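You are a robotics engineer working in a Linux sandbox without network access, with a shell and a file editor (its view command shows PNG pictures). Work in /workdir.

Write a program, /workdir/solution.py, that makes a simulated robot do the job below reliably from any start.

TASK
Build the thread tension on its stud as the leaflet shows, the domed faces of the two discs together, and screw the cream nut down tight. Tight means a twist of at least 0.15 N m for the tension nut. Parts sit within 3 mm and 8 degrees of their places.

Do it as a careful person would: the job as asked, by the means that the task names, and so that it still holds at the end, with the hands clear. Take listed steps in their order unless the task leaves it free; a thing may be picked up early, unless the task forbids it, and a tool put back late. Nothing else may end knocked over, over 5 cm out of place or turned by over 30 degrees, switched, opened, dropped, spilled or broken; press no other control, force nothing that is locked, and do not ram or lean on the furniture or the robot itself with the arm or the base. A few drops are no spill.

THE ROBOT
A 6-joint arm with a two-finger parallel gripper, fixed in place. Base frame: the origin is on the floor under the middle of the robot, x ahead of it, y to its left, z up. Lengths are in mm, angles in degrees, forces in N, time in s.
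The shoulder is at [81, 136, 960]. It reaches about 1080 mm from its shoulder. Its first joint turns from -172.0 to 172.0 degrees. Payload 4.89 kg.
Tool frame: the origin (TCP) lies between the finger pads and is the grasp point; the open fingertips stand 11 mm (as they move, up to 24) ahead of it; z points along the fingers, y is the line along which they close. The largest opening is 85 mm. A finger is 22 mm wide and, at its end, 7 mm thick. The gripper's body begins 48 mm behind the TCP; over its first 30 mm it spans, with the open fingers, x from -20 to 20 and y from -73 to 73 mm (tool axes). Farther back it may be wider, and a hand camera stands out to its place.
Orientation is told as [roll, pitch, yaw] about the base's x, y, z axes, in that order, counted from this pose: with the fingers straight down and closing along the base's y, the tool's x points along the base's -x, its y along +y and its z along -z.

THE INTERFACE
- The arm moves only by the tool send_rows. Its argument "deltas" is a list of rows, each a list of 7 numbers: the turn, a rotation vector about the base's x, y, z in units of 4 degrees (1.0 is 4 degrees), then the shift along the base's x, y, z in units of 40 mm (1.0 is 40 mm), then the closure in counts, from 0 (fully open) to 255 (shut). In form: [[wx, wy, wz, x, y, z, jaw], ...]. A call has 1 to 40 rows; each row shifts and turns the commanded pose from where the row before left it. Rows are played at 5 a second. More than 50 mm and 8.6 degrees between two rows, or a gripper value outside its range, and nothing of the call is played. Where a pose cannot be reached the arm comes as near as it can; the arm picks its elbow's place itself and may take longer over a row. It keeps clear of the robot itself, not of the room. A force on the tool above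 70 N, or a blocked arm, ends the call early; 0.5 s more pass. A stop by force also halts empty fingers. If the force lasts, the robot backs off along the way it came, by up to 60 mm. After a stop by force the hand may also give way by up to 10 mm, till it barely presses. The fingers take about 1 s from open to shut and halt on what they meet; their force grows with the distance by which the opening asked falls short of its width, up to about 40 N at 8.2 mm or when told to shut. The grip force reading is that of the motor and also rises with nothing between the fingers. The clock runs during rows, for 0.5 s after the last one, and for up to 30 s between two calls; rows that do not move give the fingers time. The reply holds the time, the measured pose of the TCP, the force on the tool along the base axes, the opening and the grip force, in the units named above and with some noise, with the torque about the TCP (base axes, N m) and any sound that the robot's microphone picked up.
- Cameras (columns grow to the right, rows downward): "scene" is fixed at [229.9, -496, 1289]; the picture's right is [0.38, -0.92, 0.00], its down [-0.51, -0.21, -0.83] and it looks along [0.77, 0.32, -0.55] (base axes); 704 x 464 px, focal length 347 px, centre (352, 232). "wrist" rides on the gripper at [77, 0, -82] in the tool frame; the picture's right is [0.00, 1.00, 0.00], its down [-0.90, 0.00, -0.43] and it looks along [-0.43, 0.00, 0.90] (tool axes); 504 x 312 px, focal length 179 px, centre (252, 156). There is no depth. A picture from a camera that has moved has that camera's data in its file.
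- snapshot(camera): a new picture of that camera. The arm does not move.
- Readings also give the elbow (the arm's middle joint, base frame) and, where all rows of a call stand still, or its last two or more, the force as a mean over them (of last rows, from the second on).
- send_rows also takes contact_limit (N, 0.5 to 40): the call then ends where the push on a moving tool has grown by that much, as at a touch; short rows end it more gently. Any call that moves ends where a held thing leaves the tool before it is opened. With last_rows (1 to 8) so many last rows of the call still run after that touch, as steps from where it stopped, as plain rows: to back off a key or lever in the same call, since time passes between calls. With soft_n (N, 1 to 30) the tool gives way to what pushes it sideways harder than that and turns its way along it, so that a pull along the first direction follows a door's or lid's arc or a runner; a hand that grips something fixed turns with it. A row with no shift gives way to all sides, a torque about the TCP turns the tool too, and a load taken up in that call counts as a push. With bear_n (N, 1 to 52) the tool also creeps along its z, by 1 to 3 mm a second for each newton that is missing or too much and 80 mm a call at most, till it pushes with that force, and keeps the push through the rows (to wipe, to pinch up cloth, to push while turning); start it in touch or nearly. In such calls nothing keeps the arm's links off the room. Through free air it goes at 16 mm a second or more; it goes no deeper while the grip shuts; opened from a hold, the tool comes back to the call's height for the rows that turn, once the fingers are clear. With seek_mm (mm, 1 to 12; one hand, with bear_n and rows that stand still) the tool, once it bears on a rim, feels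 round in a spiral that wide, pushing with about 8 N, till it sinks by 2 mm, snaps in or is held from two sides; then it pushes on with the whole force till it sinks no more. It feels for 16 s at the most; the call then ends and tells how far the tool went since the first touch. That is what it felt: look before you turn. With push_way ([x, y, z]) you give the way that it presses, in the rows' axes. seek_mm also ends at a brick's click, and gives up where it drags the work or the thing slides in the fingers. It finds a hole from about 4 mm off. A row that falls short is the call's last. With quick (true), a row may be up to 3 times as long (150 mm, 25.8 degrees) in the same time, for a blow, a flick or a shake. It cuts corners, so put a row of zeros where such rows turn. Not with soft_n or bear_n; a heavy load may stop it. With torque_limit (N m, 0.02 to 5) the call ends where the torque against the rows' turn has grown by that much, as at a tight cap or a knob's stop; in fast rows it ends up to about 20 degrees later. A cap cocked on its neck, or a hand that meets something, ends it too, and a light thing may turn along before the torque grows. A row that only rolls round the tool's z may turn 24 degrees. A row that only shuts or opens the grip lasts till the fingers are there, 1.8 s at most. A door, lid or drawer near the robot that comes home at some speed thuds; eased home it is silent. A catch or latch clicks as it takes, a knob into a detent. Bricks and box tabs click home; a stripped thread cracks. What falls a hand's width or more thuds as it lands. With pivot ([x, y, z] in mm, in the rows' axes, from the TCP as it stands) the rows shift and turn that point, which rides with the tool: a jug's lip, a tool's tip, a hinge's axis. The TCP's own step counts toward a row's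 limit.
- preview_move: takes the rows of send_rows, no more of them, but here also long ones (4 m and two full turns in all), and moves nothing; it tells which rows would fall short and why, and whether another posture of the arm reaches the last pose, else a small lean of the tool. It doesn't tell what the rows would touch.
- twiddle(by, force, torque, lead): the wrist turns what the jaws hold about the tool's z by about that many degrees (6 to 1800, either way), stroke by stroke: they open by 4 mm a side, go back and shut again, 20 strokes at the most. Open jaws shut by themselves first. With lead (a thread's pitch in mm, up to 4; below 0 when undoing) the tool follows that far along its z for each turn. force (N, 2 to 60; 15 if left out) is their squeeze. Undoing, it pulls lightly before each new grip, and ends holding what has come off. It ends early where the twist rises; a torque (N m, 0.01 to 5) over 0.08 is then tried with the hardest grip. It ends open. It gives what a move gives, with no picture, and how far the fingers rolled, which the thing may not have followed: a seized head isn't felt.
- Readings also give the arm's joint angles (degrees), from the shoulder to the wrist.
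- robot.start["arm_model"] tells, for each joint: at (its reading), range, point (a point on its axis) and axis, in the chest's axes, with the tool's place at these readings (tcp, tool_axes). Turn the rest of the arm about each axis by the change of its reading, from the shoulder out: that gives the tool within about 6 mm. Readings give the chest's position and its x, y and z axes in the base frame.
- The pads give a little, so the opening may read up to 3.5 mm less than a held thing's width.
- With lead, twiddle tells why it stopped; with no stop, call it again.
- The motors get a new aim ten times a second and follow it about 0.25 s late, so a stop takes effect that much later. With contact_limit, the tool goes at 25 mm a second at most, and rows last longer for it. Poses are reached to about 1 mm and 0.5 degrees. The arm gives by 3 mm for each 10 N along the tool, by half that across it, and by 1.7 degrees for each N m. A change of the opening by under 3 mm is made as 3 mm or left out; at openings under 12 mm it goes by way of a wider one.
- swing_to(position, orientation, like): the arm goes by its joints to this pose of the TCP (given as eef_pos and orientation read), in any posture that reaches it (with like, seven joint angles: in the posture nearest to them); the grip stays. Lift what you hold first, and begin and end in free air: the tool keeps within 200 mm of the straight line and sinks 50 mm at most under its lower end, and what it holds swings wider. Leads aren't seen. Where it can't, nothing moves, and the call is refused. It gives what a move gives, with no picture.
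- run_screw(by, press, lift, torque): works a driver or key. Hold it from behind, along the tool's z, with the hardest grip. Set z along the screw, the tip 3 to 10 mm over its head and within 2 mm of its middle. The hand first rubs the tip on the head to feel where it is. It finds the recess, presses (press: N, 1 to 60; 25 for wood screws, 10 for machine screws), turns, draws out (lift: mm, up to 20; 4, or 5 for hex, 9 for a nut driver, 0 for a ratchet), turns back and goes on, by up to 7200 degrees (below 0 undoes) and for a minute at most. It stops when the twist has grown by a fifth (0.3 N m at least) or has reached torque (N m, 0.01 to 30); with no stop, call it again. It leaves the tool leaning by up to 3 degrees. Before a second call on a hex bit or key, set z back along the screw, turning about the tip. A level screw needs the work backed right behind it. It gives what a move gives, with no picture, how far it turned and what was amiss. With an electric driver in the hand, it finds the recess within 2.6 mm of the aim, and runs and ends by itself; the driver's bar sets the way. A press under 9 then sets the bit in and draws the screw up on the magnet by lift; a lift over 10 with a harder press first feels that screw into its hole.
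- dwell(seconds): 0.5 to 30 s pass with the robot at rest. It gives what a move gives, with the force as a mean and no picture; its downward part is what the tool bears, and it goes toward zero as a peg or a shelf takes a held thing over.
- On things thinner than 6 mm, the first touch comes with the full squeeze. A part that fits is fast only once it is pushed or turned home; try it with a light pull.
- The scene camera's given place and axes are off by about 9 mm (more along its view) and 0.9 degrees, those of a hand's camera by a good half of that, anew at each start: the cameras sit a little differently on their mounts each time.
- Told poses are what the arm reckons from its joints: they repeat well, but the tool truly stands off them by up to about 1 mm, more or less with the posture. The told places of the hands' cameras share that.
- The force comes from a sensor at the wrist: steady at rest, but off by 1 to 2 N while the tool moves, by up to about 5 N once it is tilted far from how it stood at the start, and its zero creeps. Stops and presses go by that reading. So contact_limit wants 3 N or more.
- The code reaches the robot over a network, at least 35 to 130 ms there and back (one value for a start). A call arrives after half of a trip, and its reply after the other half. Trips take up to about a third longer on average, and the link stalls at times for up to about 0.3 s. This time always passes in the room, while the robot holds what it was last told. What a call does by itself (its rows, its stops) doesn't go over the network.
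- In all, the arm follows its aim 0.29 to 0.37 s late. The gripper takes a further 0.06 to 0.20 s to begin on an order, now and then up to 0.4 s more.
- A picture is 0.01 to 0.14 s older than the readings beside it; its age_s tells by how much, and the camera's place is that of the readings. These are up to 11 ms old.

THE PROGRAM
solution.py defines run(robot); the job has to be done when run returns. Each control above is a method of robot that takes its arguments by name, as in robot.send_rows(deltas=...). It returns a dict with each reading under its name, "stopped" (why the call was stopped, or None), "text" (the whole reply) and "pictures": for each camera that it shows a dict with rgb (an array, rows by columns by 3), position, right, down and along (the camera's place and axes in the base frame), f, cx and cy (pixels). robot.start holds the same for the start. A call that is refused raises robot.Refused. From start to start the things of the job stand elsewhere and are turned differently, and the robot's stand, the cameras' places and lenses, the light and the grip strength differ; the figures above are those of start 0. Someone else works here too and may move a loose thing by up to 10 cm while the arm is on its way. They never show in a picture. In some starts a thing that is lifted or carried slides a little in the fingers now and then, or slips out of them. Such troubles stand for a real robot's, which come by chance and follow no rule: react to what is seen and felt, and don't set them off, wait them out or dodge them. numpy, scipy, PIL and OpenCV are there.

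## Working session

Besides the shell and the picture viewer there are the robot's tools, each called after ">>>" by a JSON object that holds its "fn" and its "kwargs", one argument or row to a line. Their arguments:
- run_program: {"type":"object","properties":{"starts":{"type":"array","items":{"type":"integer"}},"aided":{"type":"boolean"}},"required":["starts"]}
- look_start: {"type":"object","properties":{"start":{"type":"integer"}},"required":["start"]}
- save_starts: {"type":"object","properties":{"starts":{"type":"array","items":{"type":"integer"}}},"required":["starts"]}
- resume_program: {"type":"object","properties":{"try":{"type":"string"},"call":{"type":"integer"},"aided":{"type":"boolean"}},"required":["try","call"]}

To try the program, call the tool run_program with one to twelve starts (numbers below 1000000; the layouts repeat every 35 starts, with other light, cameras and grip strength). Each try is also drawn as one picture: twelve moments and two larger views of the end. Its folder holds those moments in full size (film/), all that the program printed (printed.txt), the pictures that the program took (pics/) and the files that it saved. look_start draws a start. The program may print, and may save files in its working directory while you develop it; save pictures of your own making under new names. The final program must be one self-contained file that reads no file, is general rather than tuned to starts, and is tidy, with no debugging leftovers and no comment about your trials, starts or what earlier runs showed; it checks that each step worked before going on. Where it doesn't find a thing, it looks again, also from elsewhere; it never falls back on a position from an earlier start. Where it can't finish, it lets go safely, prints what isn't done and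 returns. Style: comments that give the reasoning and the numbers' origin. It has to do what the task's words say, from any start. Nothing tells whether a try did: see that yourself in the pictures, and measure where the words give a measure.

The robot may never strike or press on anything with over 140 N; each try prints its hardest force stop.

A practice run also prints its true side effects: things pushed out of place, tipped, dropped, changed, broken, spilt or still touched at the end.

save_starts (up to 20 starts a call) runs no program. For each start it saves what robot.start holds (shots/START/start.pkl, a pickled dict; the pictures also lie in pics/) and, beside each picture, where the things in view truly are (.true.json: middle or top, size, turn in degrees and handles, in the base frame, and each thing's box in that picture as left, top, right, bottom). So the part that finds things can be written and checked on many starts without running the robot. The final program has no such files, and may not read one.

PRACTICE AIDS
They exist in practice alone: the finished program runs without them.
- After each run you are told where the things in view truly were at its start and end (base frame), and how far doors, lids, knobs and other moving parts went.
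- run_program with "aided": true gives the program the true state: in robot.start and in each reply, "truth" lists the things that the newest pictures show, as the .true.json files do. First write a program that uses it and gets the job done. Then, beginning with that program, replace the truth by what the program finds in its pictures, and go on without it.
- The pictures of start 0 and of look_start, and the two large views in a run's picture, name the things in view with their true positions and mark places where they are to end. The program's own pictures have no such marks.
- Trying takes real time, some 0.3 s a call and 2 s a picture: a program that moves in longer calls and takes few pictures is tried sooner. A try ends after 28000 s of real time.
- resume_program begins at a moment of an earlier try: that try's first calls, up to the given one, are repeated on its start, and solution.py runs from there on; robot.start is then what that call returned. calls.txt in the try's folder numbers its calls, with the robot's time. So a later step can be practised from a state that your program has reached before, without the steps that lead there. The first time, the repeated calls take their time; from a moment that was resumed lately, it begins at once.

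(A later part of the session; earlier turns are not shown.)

View /workdir/dev/ov0.png

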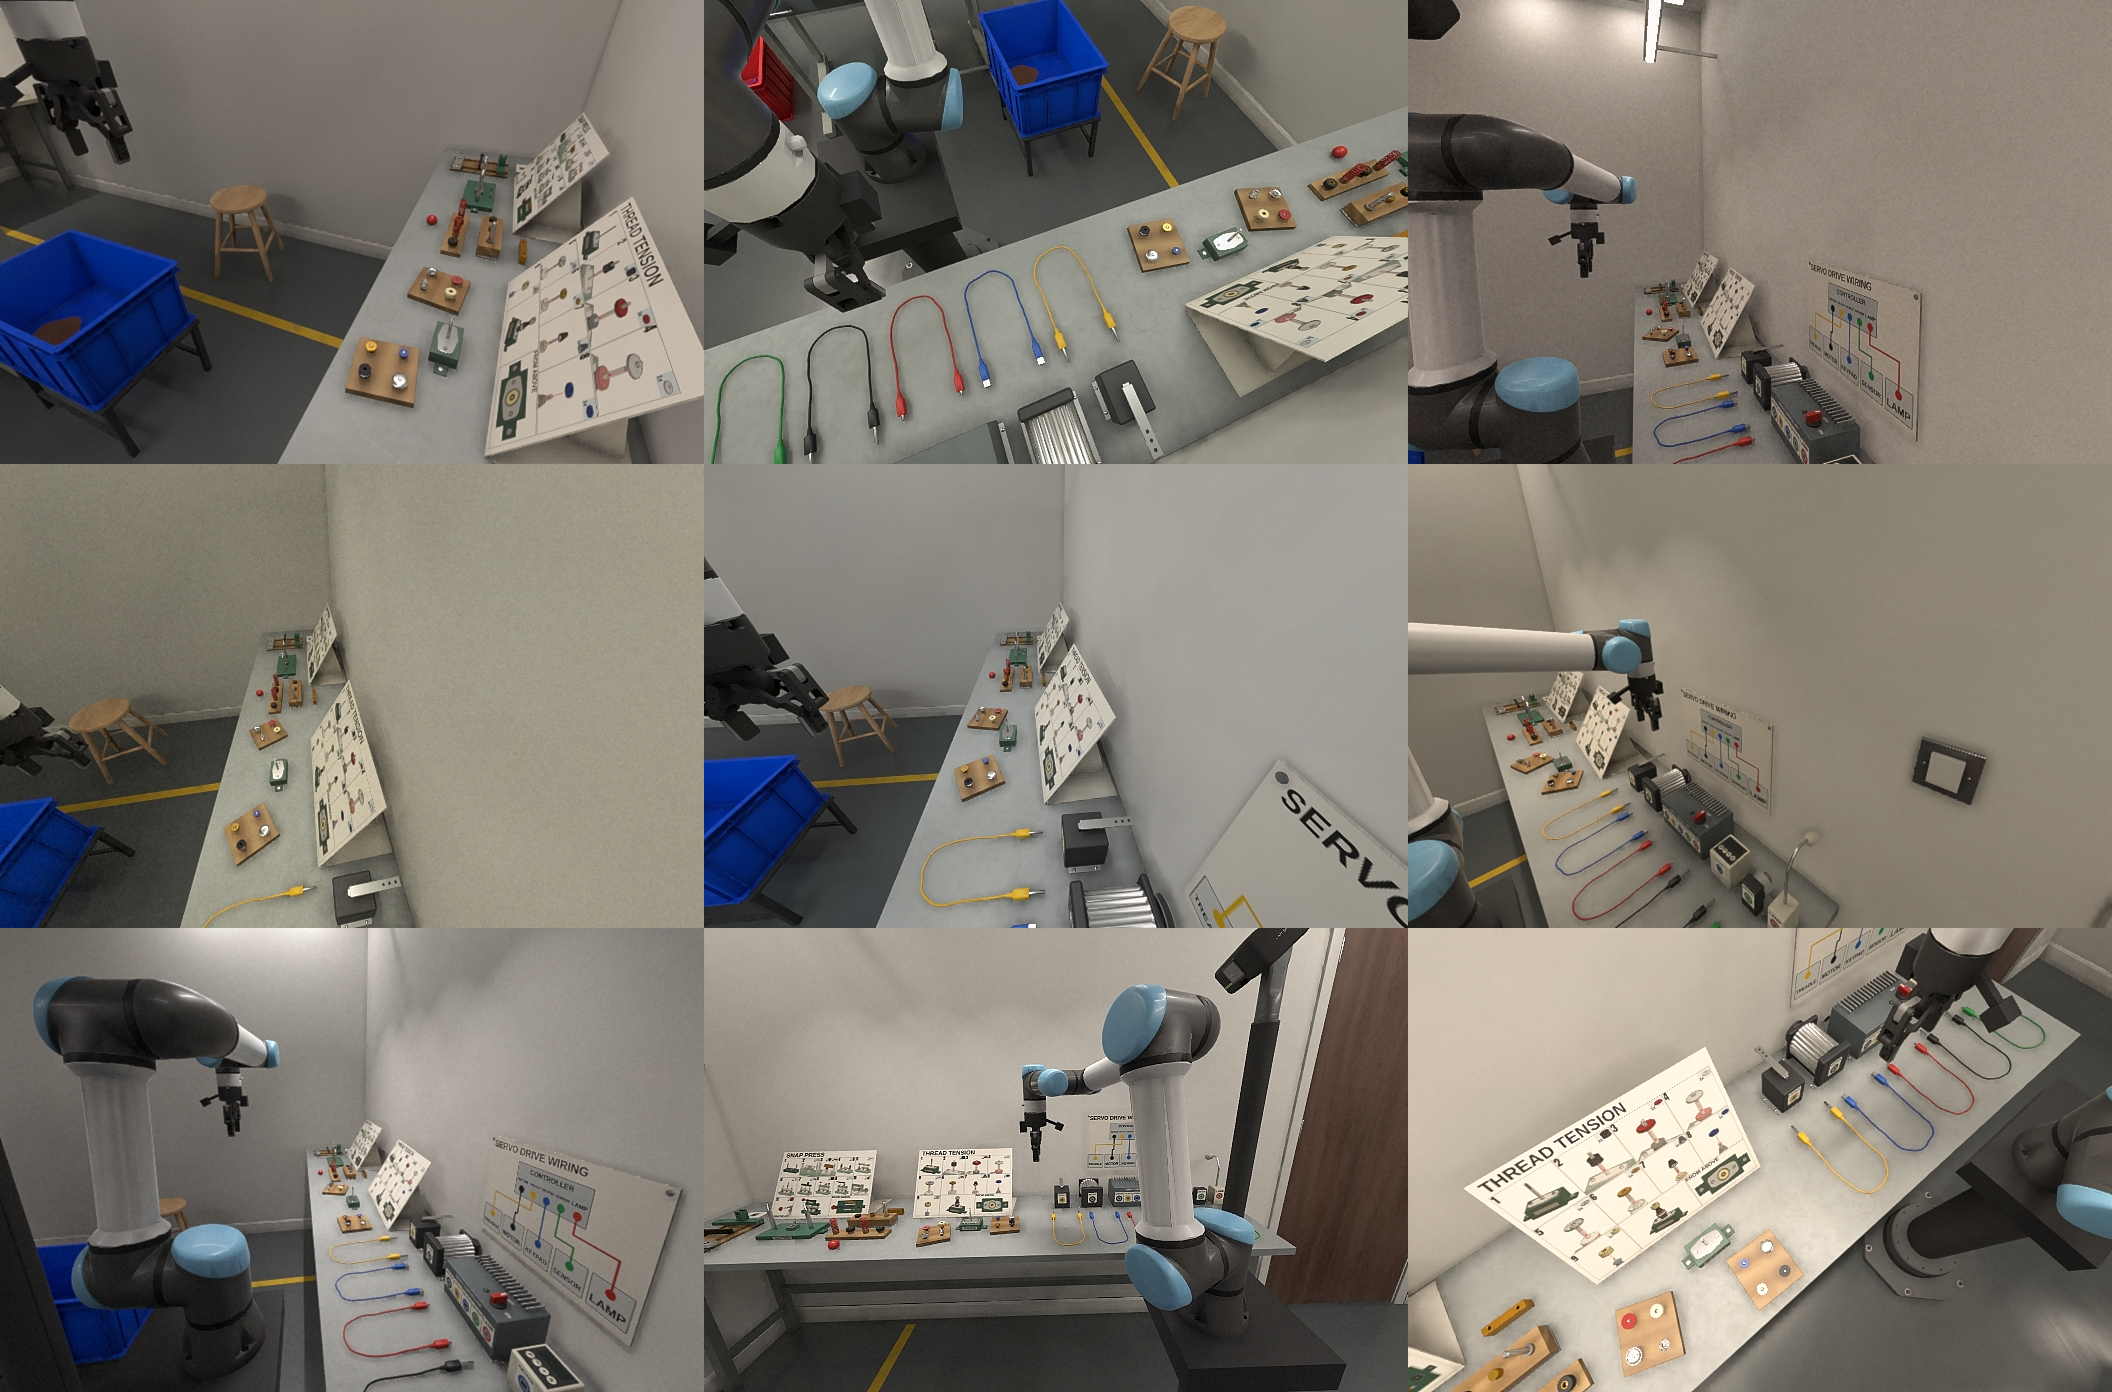

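View /workdir/dev/ov1.png

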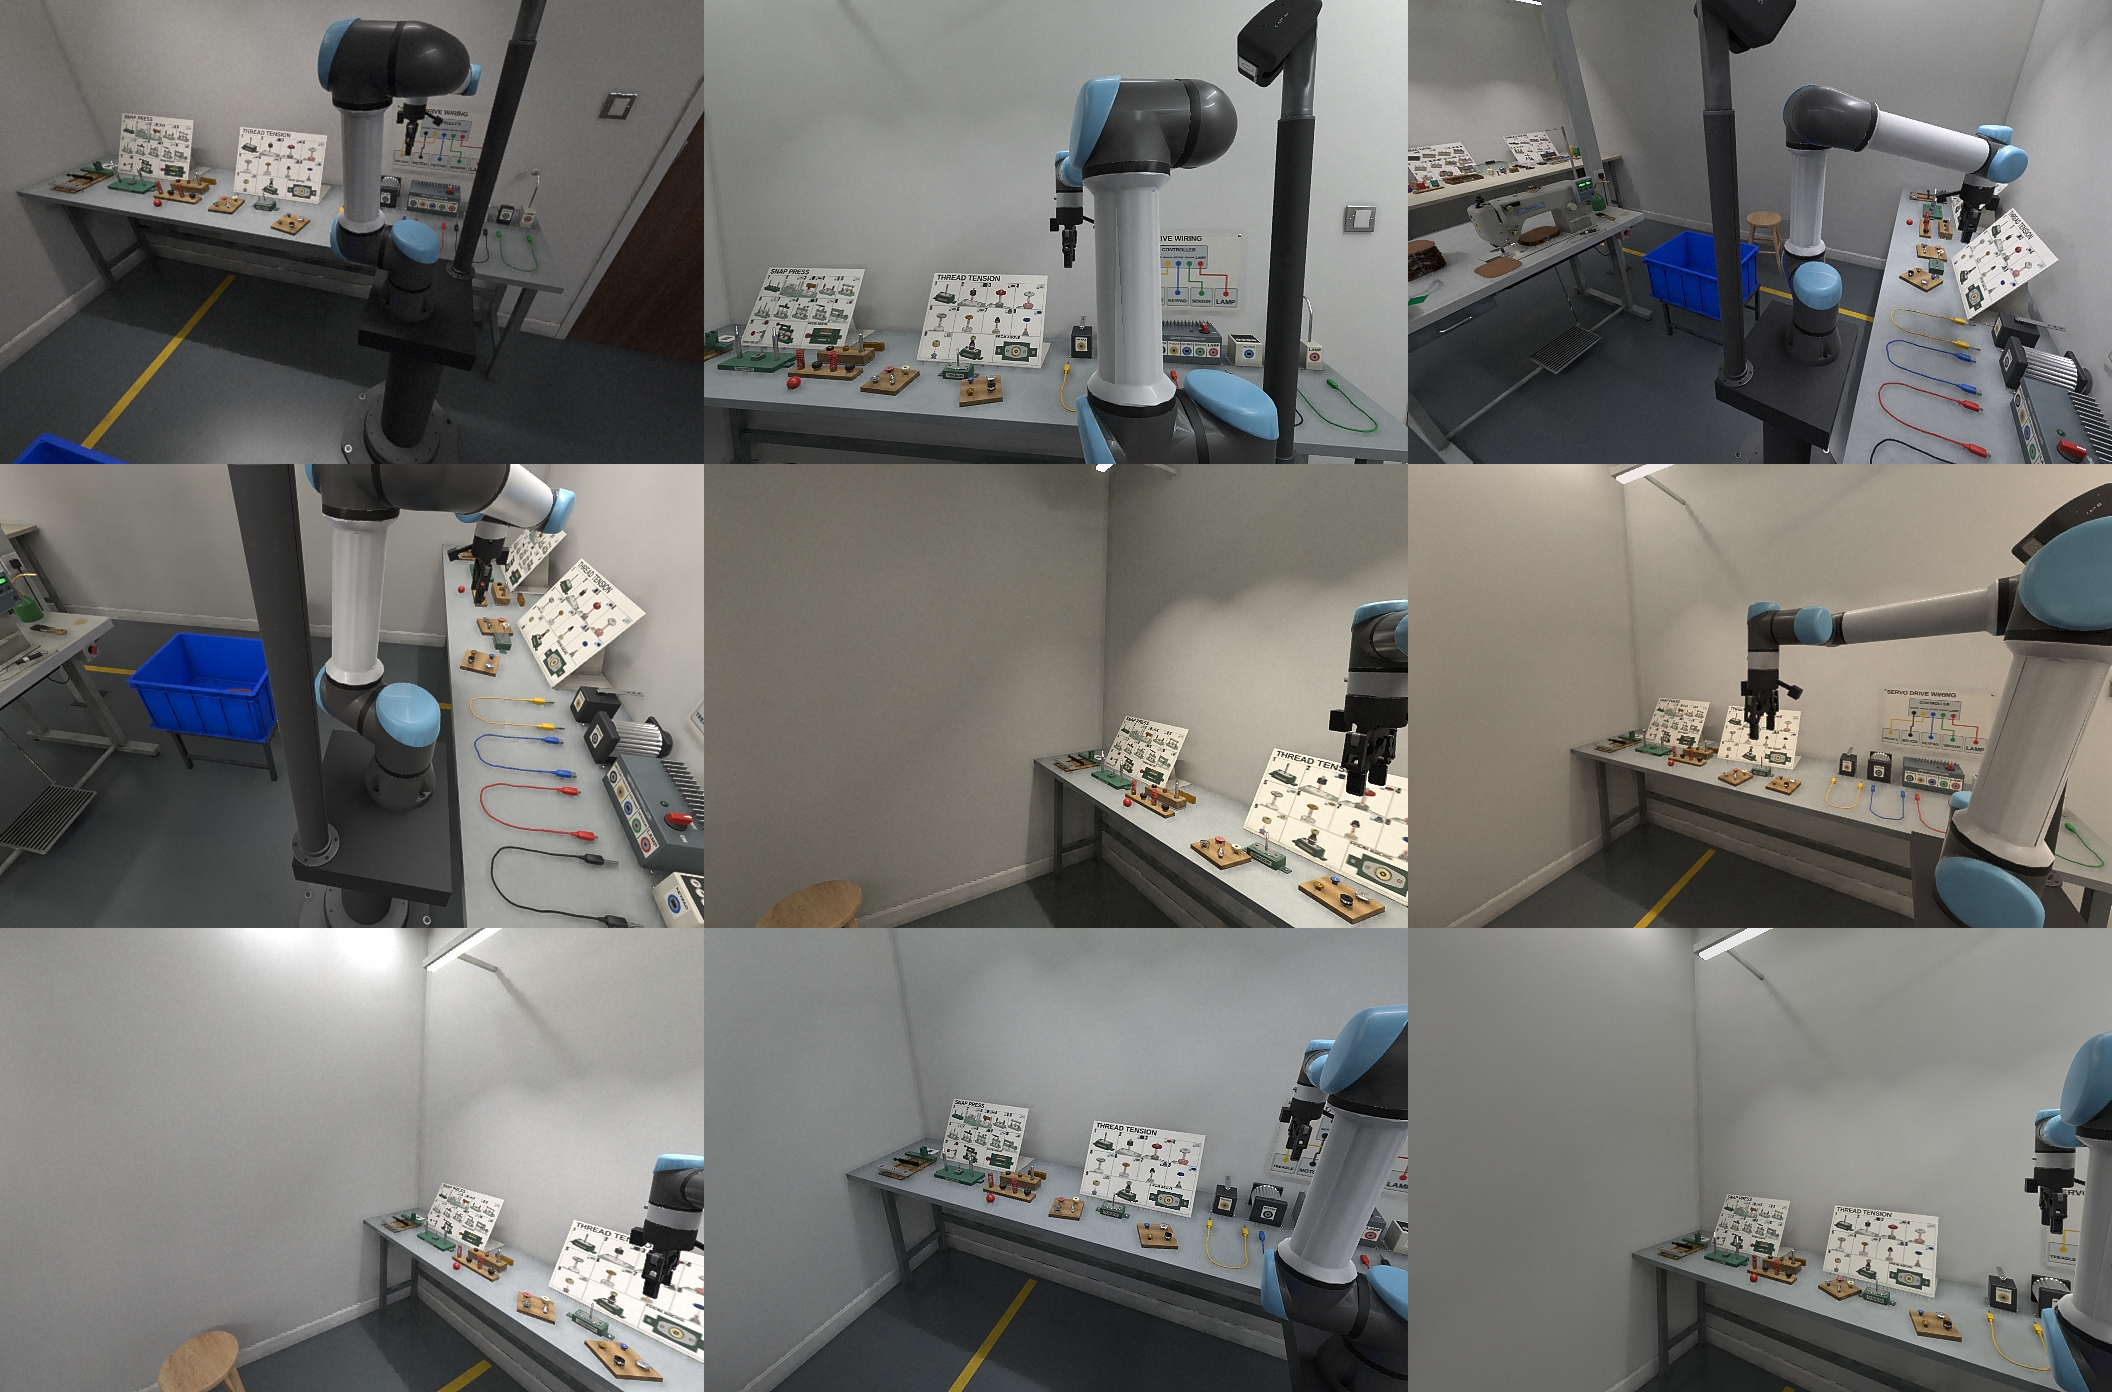

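View /workdir/dev/ov2.png

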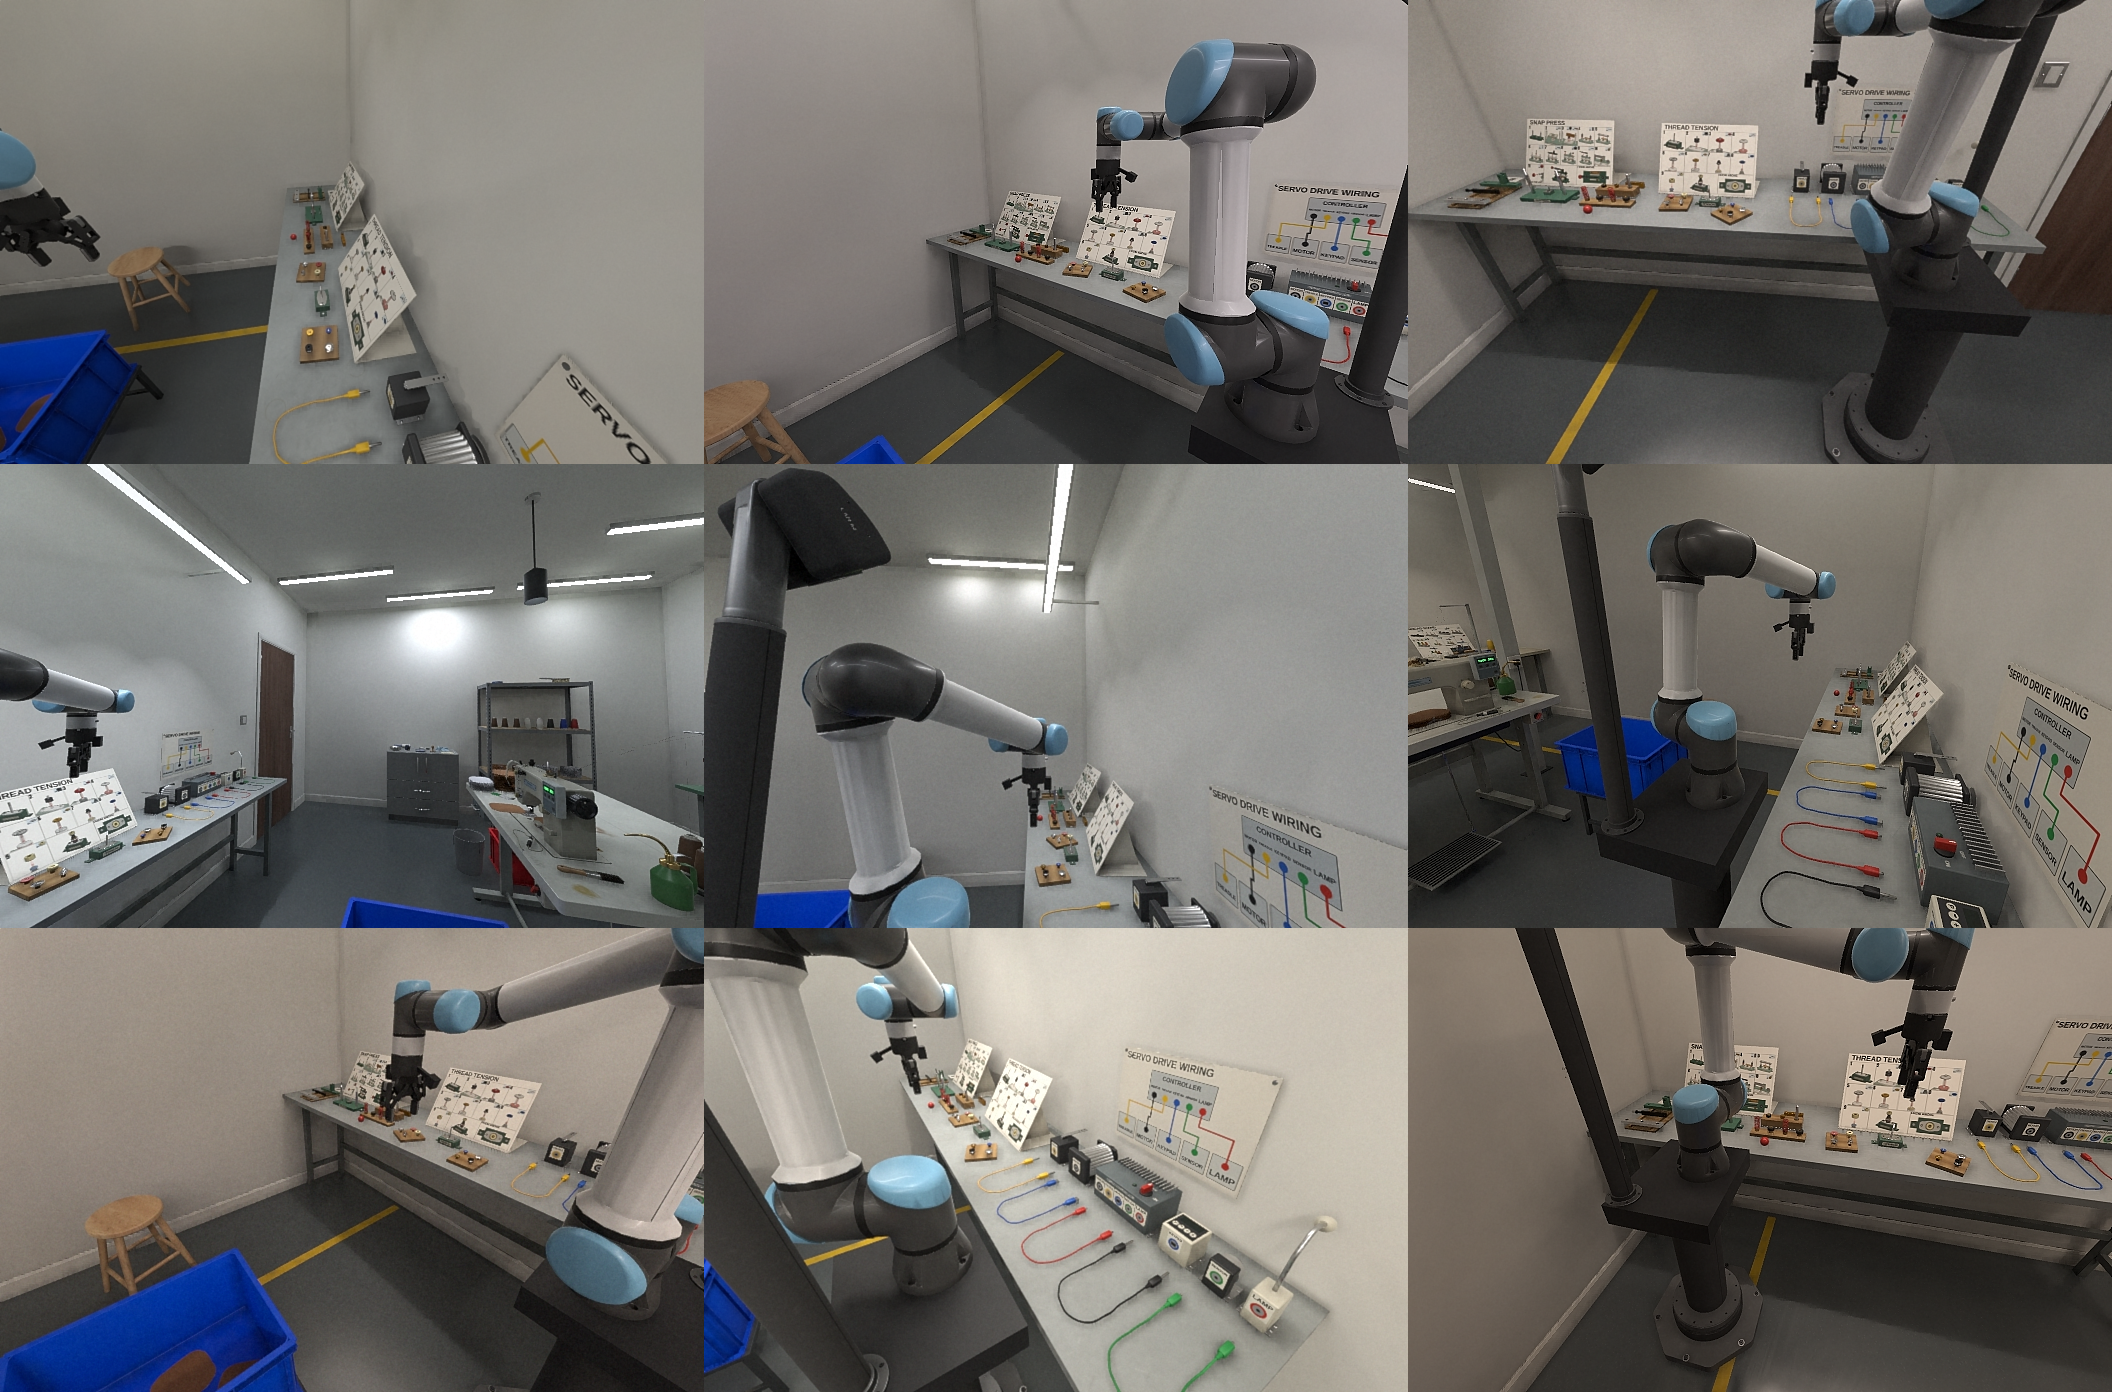

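View /workdir/dev/ov3.png

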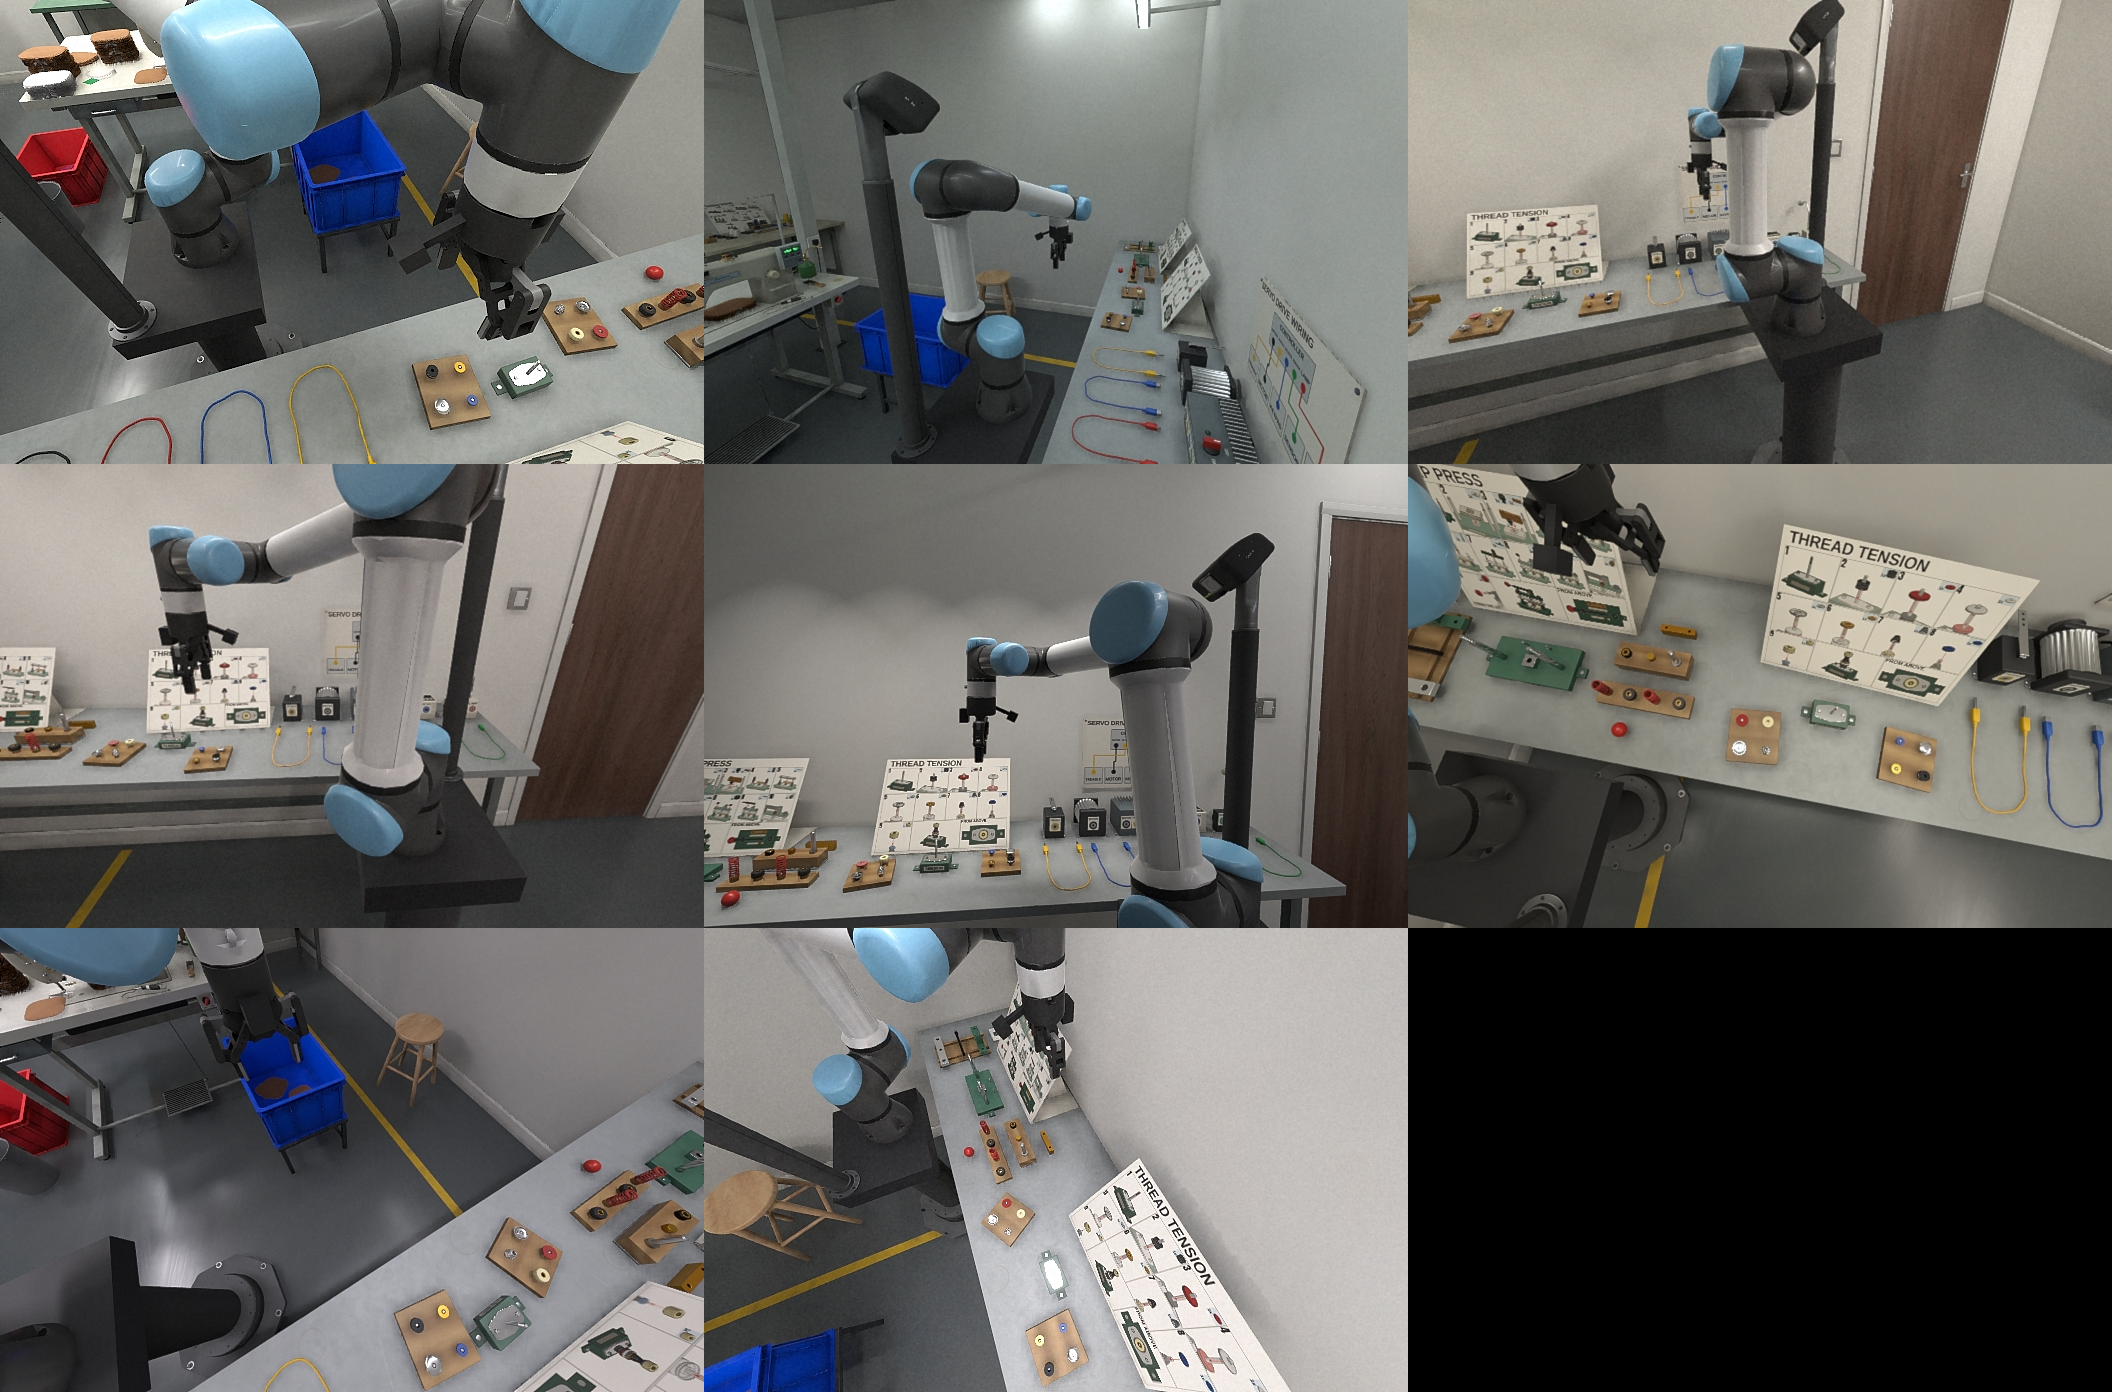

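```bash
cd /workdir; cat > dev/lib0.py <<'E'
import numpy as np, pickle, time
from scipy.spatial.transform import Rotation as Rot
R0=np.diag([-1.,1,-1])
def rmat(rpy): return Rot.from_euler('xyz',rpy,degrees=True).as_matrix()@R0
class Arm:
    def __init__(s,robot):
        s.r=robot; s.last=robot.start; s.jaw=0; s.n=0
    @property
    def p(s): return np.array(s.last['eef_pos'],float)
    @property
    def R(s): return rmat(s.last['orientation'])
    def send(s,rows,**k):
        s.last=s.r.send_rows(deltas=[[float(v) for v in r] for r in rows],**k); 
        print('  >',s.last['time'],s.last['eef_pos'],s.last['orientation'],'F',s.last['force'],'M',s.last['moment'],'w',s.last['gripper_width'],s.last['grip_force'],s.last['stopped'],list(s.last.get('pictures',{})))
        return s.last
    def go(s,p=None,rpy=None,jaw=None,step=40,still=2,**k):
        if jaw is not None: s.jaw=jaw
        d=np.zeros(3) if p is None else np.array(p,float)-s.p
        w=np.zeros(3) if rpy is None else np.degrees(Rot.from_matrix(rmat(rpy)@s.R.T).as_rotvec())
        n=int(max(1,np.ceil(np.linalg.norm(d)/step),np.ceil(np.linalg.norm(w)/8)))
        rows=[[*(w/n/4),*(d/n/40),s.jaw]]*n+[[0]*6+[s.jaw]]*still
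        for i in range(0,len(rows),40): s.send(rows[i:i+40],**k)
        return s.last
    def snap(s,name,cam='wrist'):
        r=s.r.snapshot(camera=cam)
        pickle.dump(r,open(f'{name}.pkl','wb'))
        return r
E
cat dev/lib0.py > solution.py; cat >> solution.py <<'E'
def run(robot):
    a=Arm(robot)
    a.go([750,-380,1080],[0,0,-90]); print(a.last['text'])
    r=a.snap('a'); print(r['text'], r.keys())
    a.go([750,-440,960],[-35,0,-90]) if False else None
    a.go([750,-450,950],[0,-25,-90]); a.snap('b')
    a.go([680,-500,930],[0,-25,-90]); a.snap('c')
    a.go([800,-500,930],[0,-25,-90]); a.snap('d')
    a.go([800,-480,870],[0,-25,-90]); a.snap('e')
    a.go([680,-480,870],[0,-25,-90]); a.snap('f')
    a.go([627,-400,860],[0,0,-90]); a.snap('g')
    a.go([627,-420,810],[0,0,-90]); a.snap('h')
    a.go([627,-420,880],[0,0,-90])
    a.go([750,-470,880],[0,0,-90]); a.snap('i')
    a.go([878,-450,880],[0,0,-90]); a.snap('j')
    a.go([878,-470,810],[0,0,-90]); a.snap('k')
    a.go([878,-450,900],[0,0,-90])
E
```

```text
(no output)
```

>>> {"fn": "run_program", "kwargs": {
  "starts": [0],
  "aided": true
}}

```text
start 0: the program ran to its end; ended at 23 s after 24 calls; force stops 0; side effects: none; picture: runs/004_start0/film.png
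truly, at the start (base frame, mm): check spring barrel middle [595.0, -369.0, 770.0], turned -172.0 degrees; felt washer middle [902.0, -480.0, 766.0], turned 173.0 degrees; tension disc middle [604.0, -428.0, 766.0], turned -172.0 degrees; tension disc middle [910.0, -421.0, 766.0], turned 173.0 degrees; release washer middle [651.0, -360.0, 766.0], turned -172.0 degrees; cone spring middle [854.0, -414.0, 772.0], turned 173.0 degrees; stop washer middle [659.0, -420.0, 766.0], turned -172.0 degrees; tension nut middle [847.0, -474.0, 770.0], turned 173.0 degrees
truly, at the end (base frame, mm): check spring barrel middle [595.0, -369.0, 770.0], turned -172.0 degrees; felt washer middle [902.0, -480.0, 766.0], turned 173.0 degrees; tension disc middle [604.0, -428.0, 766.0], turned -172.0 degrees; tension disc middle [910.0, -421.0, 766.0], turned 173.0 degrees; release washer middle [651.0, -360.0, 766.0], turned -172.0 degrees; cone spring middle [854.0, -414.0, 772.0], turned 173.0 degrees; stop washer middle [659.0, -420.0, 766.0], turned -172.0 degrees; tension nut middle [847.0, -474.0, 770.0], turned 173.0 degrees; peg board middle [878.0, -447.0, 754.0], turned 173.0 degrees; thumb nut middle [1051.0, -448.0, 770.0], turned 180.0 degrees; leaflet middle [751.0, -680.0, 873.0], turned 177.0 degrees; ram middle [1077.0, -538.0, 794.0], turned -180.0 degrees; peg board middle [627.0, -394.0, 754.0], turned -172.0 degrees; return spring middle [1107.0, -448.0, 789.0], turned 180.0 degrees; peg board middle [1135.0, -448.0, 754.0], turned -180.0 degrees; pivot pin middle [1135.0, -538.0, 769.0], turned 180.0 degrees
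  > 3.5 [749.7, -379.5, 1079.7] [-0.2, 0.1, -89.8] F [0.2, 0.3, 0.0] M [-0.01, 0.02, -0.02] w 85.1 0.0 None []
time: 3.5
eef_pos: [749.7, -379.5, 1079.7]
orientation: [-0.2, 0.1, -89.8]
force: [0.2, 0.3, 0.0]
mean force: [0.11, -0.13, 0.29]
moment: [-0.01, 0.02, -0.02]
gripper_width: 85.1
grip_force: 0.0
joint angles: [-38.6, 42.6, 0.0, 40.2, 82.6, 90.1, 51.2]
elbow: [289.0, -174.0, 1273.0]
joints allow a turn about the tool's z of: [120.0, -220.0]
chest position: [-0.1, 0.0, 960.0]
chest axes: [[1.0, -0.0001, 0.0], [0.0001, 1.0, 0.0], [0.0, 0.0, 1.0]]
taken dict_keys(['stopped', 'text', 'taken', 'truth', 'pictures'])
  > 5.4 [750.0, -449.8, 950.5] [0.5, -24.9, -90.3] F [-1.2, 0.7, 0.1] M [-0.12, -0.13, 0.09] w 85.1 0.0 None []
  > 7.2 [680.8, -499.9, 930.4] [0.0, -25.1, -90.1] F [-0.9, 0.2, -0.4] M [-0.07, -0.09, 0.07] w 85.1 0.1 None []
  > 9.0 [799.8, -499.7, 929.5] [0.0, -25.1, -90.1] F [-1.3, 0.6, -0.3] M [-0.12, -0.13, 0.09] w 85.1 0.0 None []
  > 10.5 [800.0, -480.5, 869.6] [0.0, -25.1, -90.1] F [-1.1, 0.6, -0.3] M [-0.13, -0.14, 0.11] w 85.1 0.1 None []
  > 12.6 [679.8, -480.1, 870.1] [-0.3, -25.0, -89.8] F [-1.0, 0.9, -0.4] M [-0.15, -0.12, 0.07] w 85.1 0.0 None []
  > 14.6 [626.5, -400.2, 861.2] [0.2, 0.2, -89.9] F [0.0, 0.0, -0.1] M [-0.01, 0.01, 0.01] w 85.1 0.0 None []
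  > 16.1 [627.2, -419.6, 809.5] [0.1, 0.2, -89.9] F [0.0, 0.0, 0.3] M [-0.01, -0.01, 0.02] w 85.1 0.1 None []
  > 17.7 [627.2, -419.8, 879.5] [-0.2, -0.5, -89.9] F [0.3, 0.2, -0.5] M [-0.04, 0.03, -0.01] w 85.1 0.0 None []
  > 19.6 [749.6, -469.7, 880.4] [0.1, 0.2, -89.9] F [-0.2, 0.0, 0.0] M [-0.04, 0.0, -0.02] w 85.1 0.0 None []
  > 21.1 [850.8, -453.7, 879.2] [0.2, 0.0, -90.4] F [0.2, 0.0, 0.0] M [-0.03, 0.04, 0.0] w 85.1 0.1 None []
  > 22.1 [852.7, -455.4, 870.3] [0.3, -0.1, -90.4] F [0.2, 0.1, -0.1] M [-0.03, 0.03, -0.01] w 85.1 0.2 None []
  > 23.0 [853.6, -454.4, 873.1] [0.5, -0.3, -89.9] F [0.0, -0.1, 0.0] M [-0.01, -0.01, 0.0] w 85.1 0.1 None []
```

```bash
cd /workdir; ls -R runs/004_start0 | head -70; cat runs/004_start0/calls.txt | head -40
```

```text
runs/004_start0:
a.pkl
b.pkl
c.pkl
calls.txt
d.pkl
e.pkl
f.pkl
film
film.png
g.pkl
h.pkl
i.pkl
j.pkl
k.pkl
pics
printed.txt
solution.py

runs/004_start0/film:
00_0s.png
01_0s.png
02_5s.png
03_5s.png
04_11s.png
05_11s.png
06_16s.png
07_16s.png
08_21s.png
09_21s.png
10_23s.png
11_23s.png

runs/004_start0/pics:
000_scene.json
000_scene.png
000_wrist.json
000_wrist.png
002_wrist.json
002_wrist.png
005_wrist.json
005_wrist.png
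007_wrist.json
007_wrist.png
009_wrist.json
009_wrist.png
012_wrist.json
012_wrist.png
014_wrist.json
014_wrist.png
016_wrist.json
016_wrist.png
019_wrist.json
019_wrist.png
022_wrist.json
022_wrist.png
024_wrist.json
024_wrist.png
027_wrist.json
027_wrist.png
1 3.5 s send_rows
2 3.5 s snapshot
3 5.4 s send_rows
4 5.5 s snapshot
5 7.2 s send_rows
6 7.3 s snapshot
7 9.0 s send_rows
8 9.0 s snapshot
9 10.5 s send_rows
10 10.6 s snapshot
11 12.6 s send_rows
12 12.7 s snapshot
13 14.6 s send_rows
14 14.6 s snapshot
15 16.1 s send_rows
16 16.2 s snapshot
17 17.7 s send_rows
18 19.6 s send_rows
19 19.6 s snapshot
20 21.1 s send_rows
21 21.2 s snapshot
22 22.1 s send_rows
23 22.1 s snapshot
24 23.0 s send_rows
```

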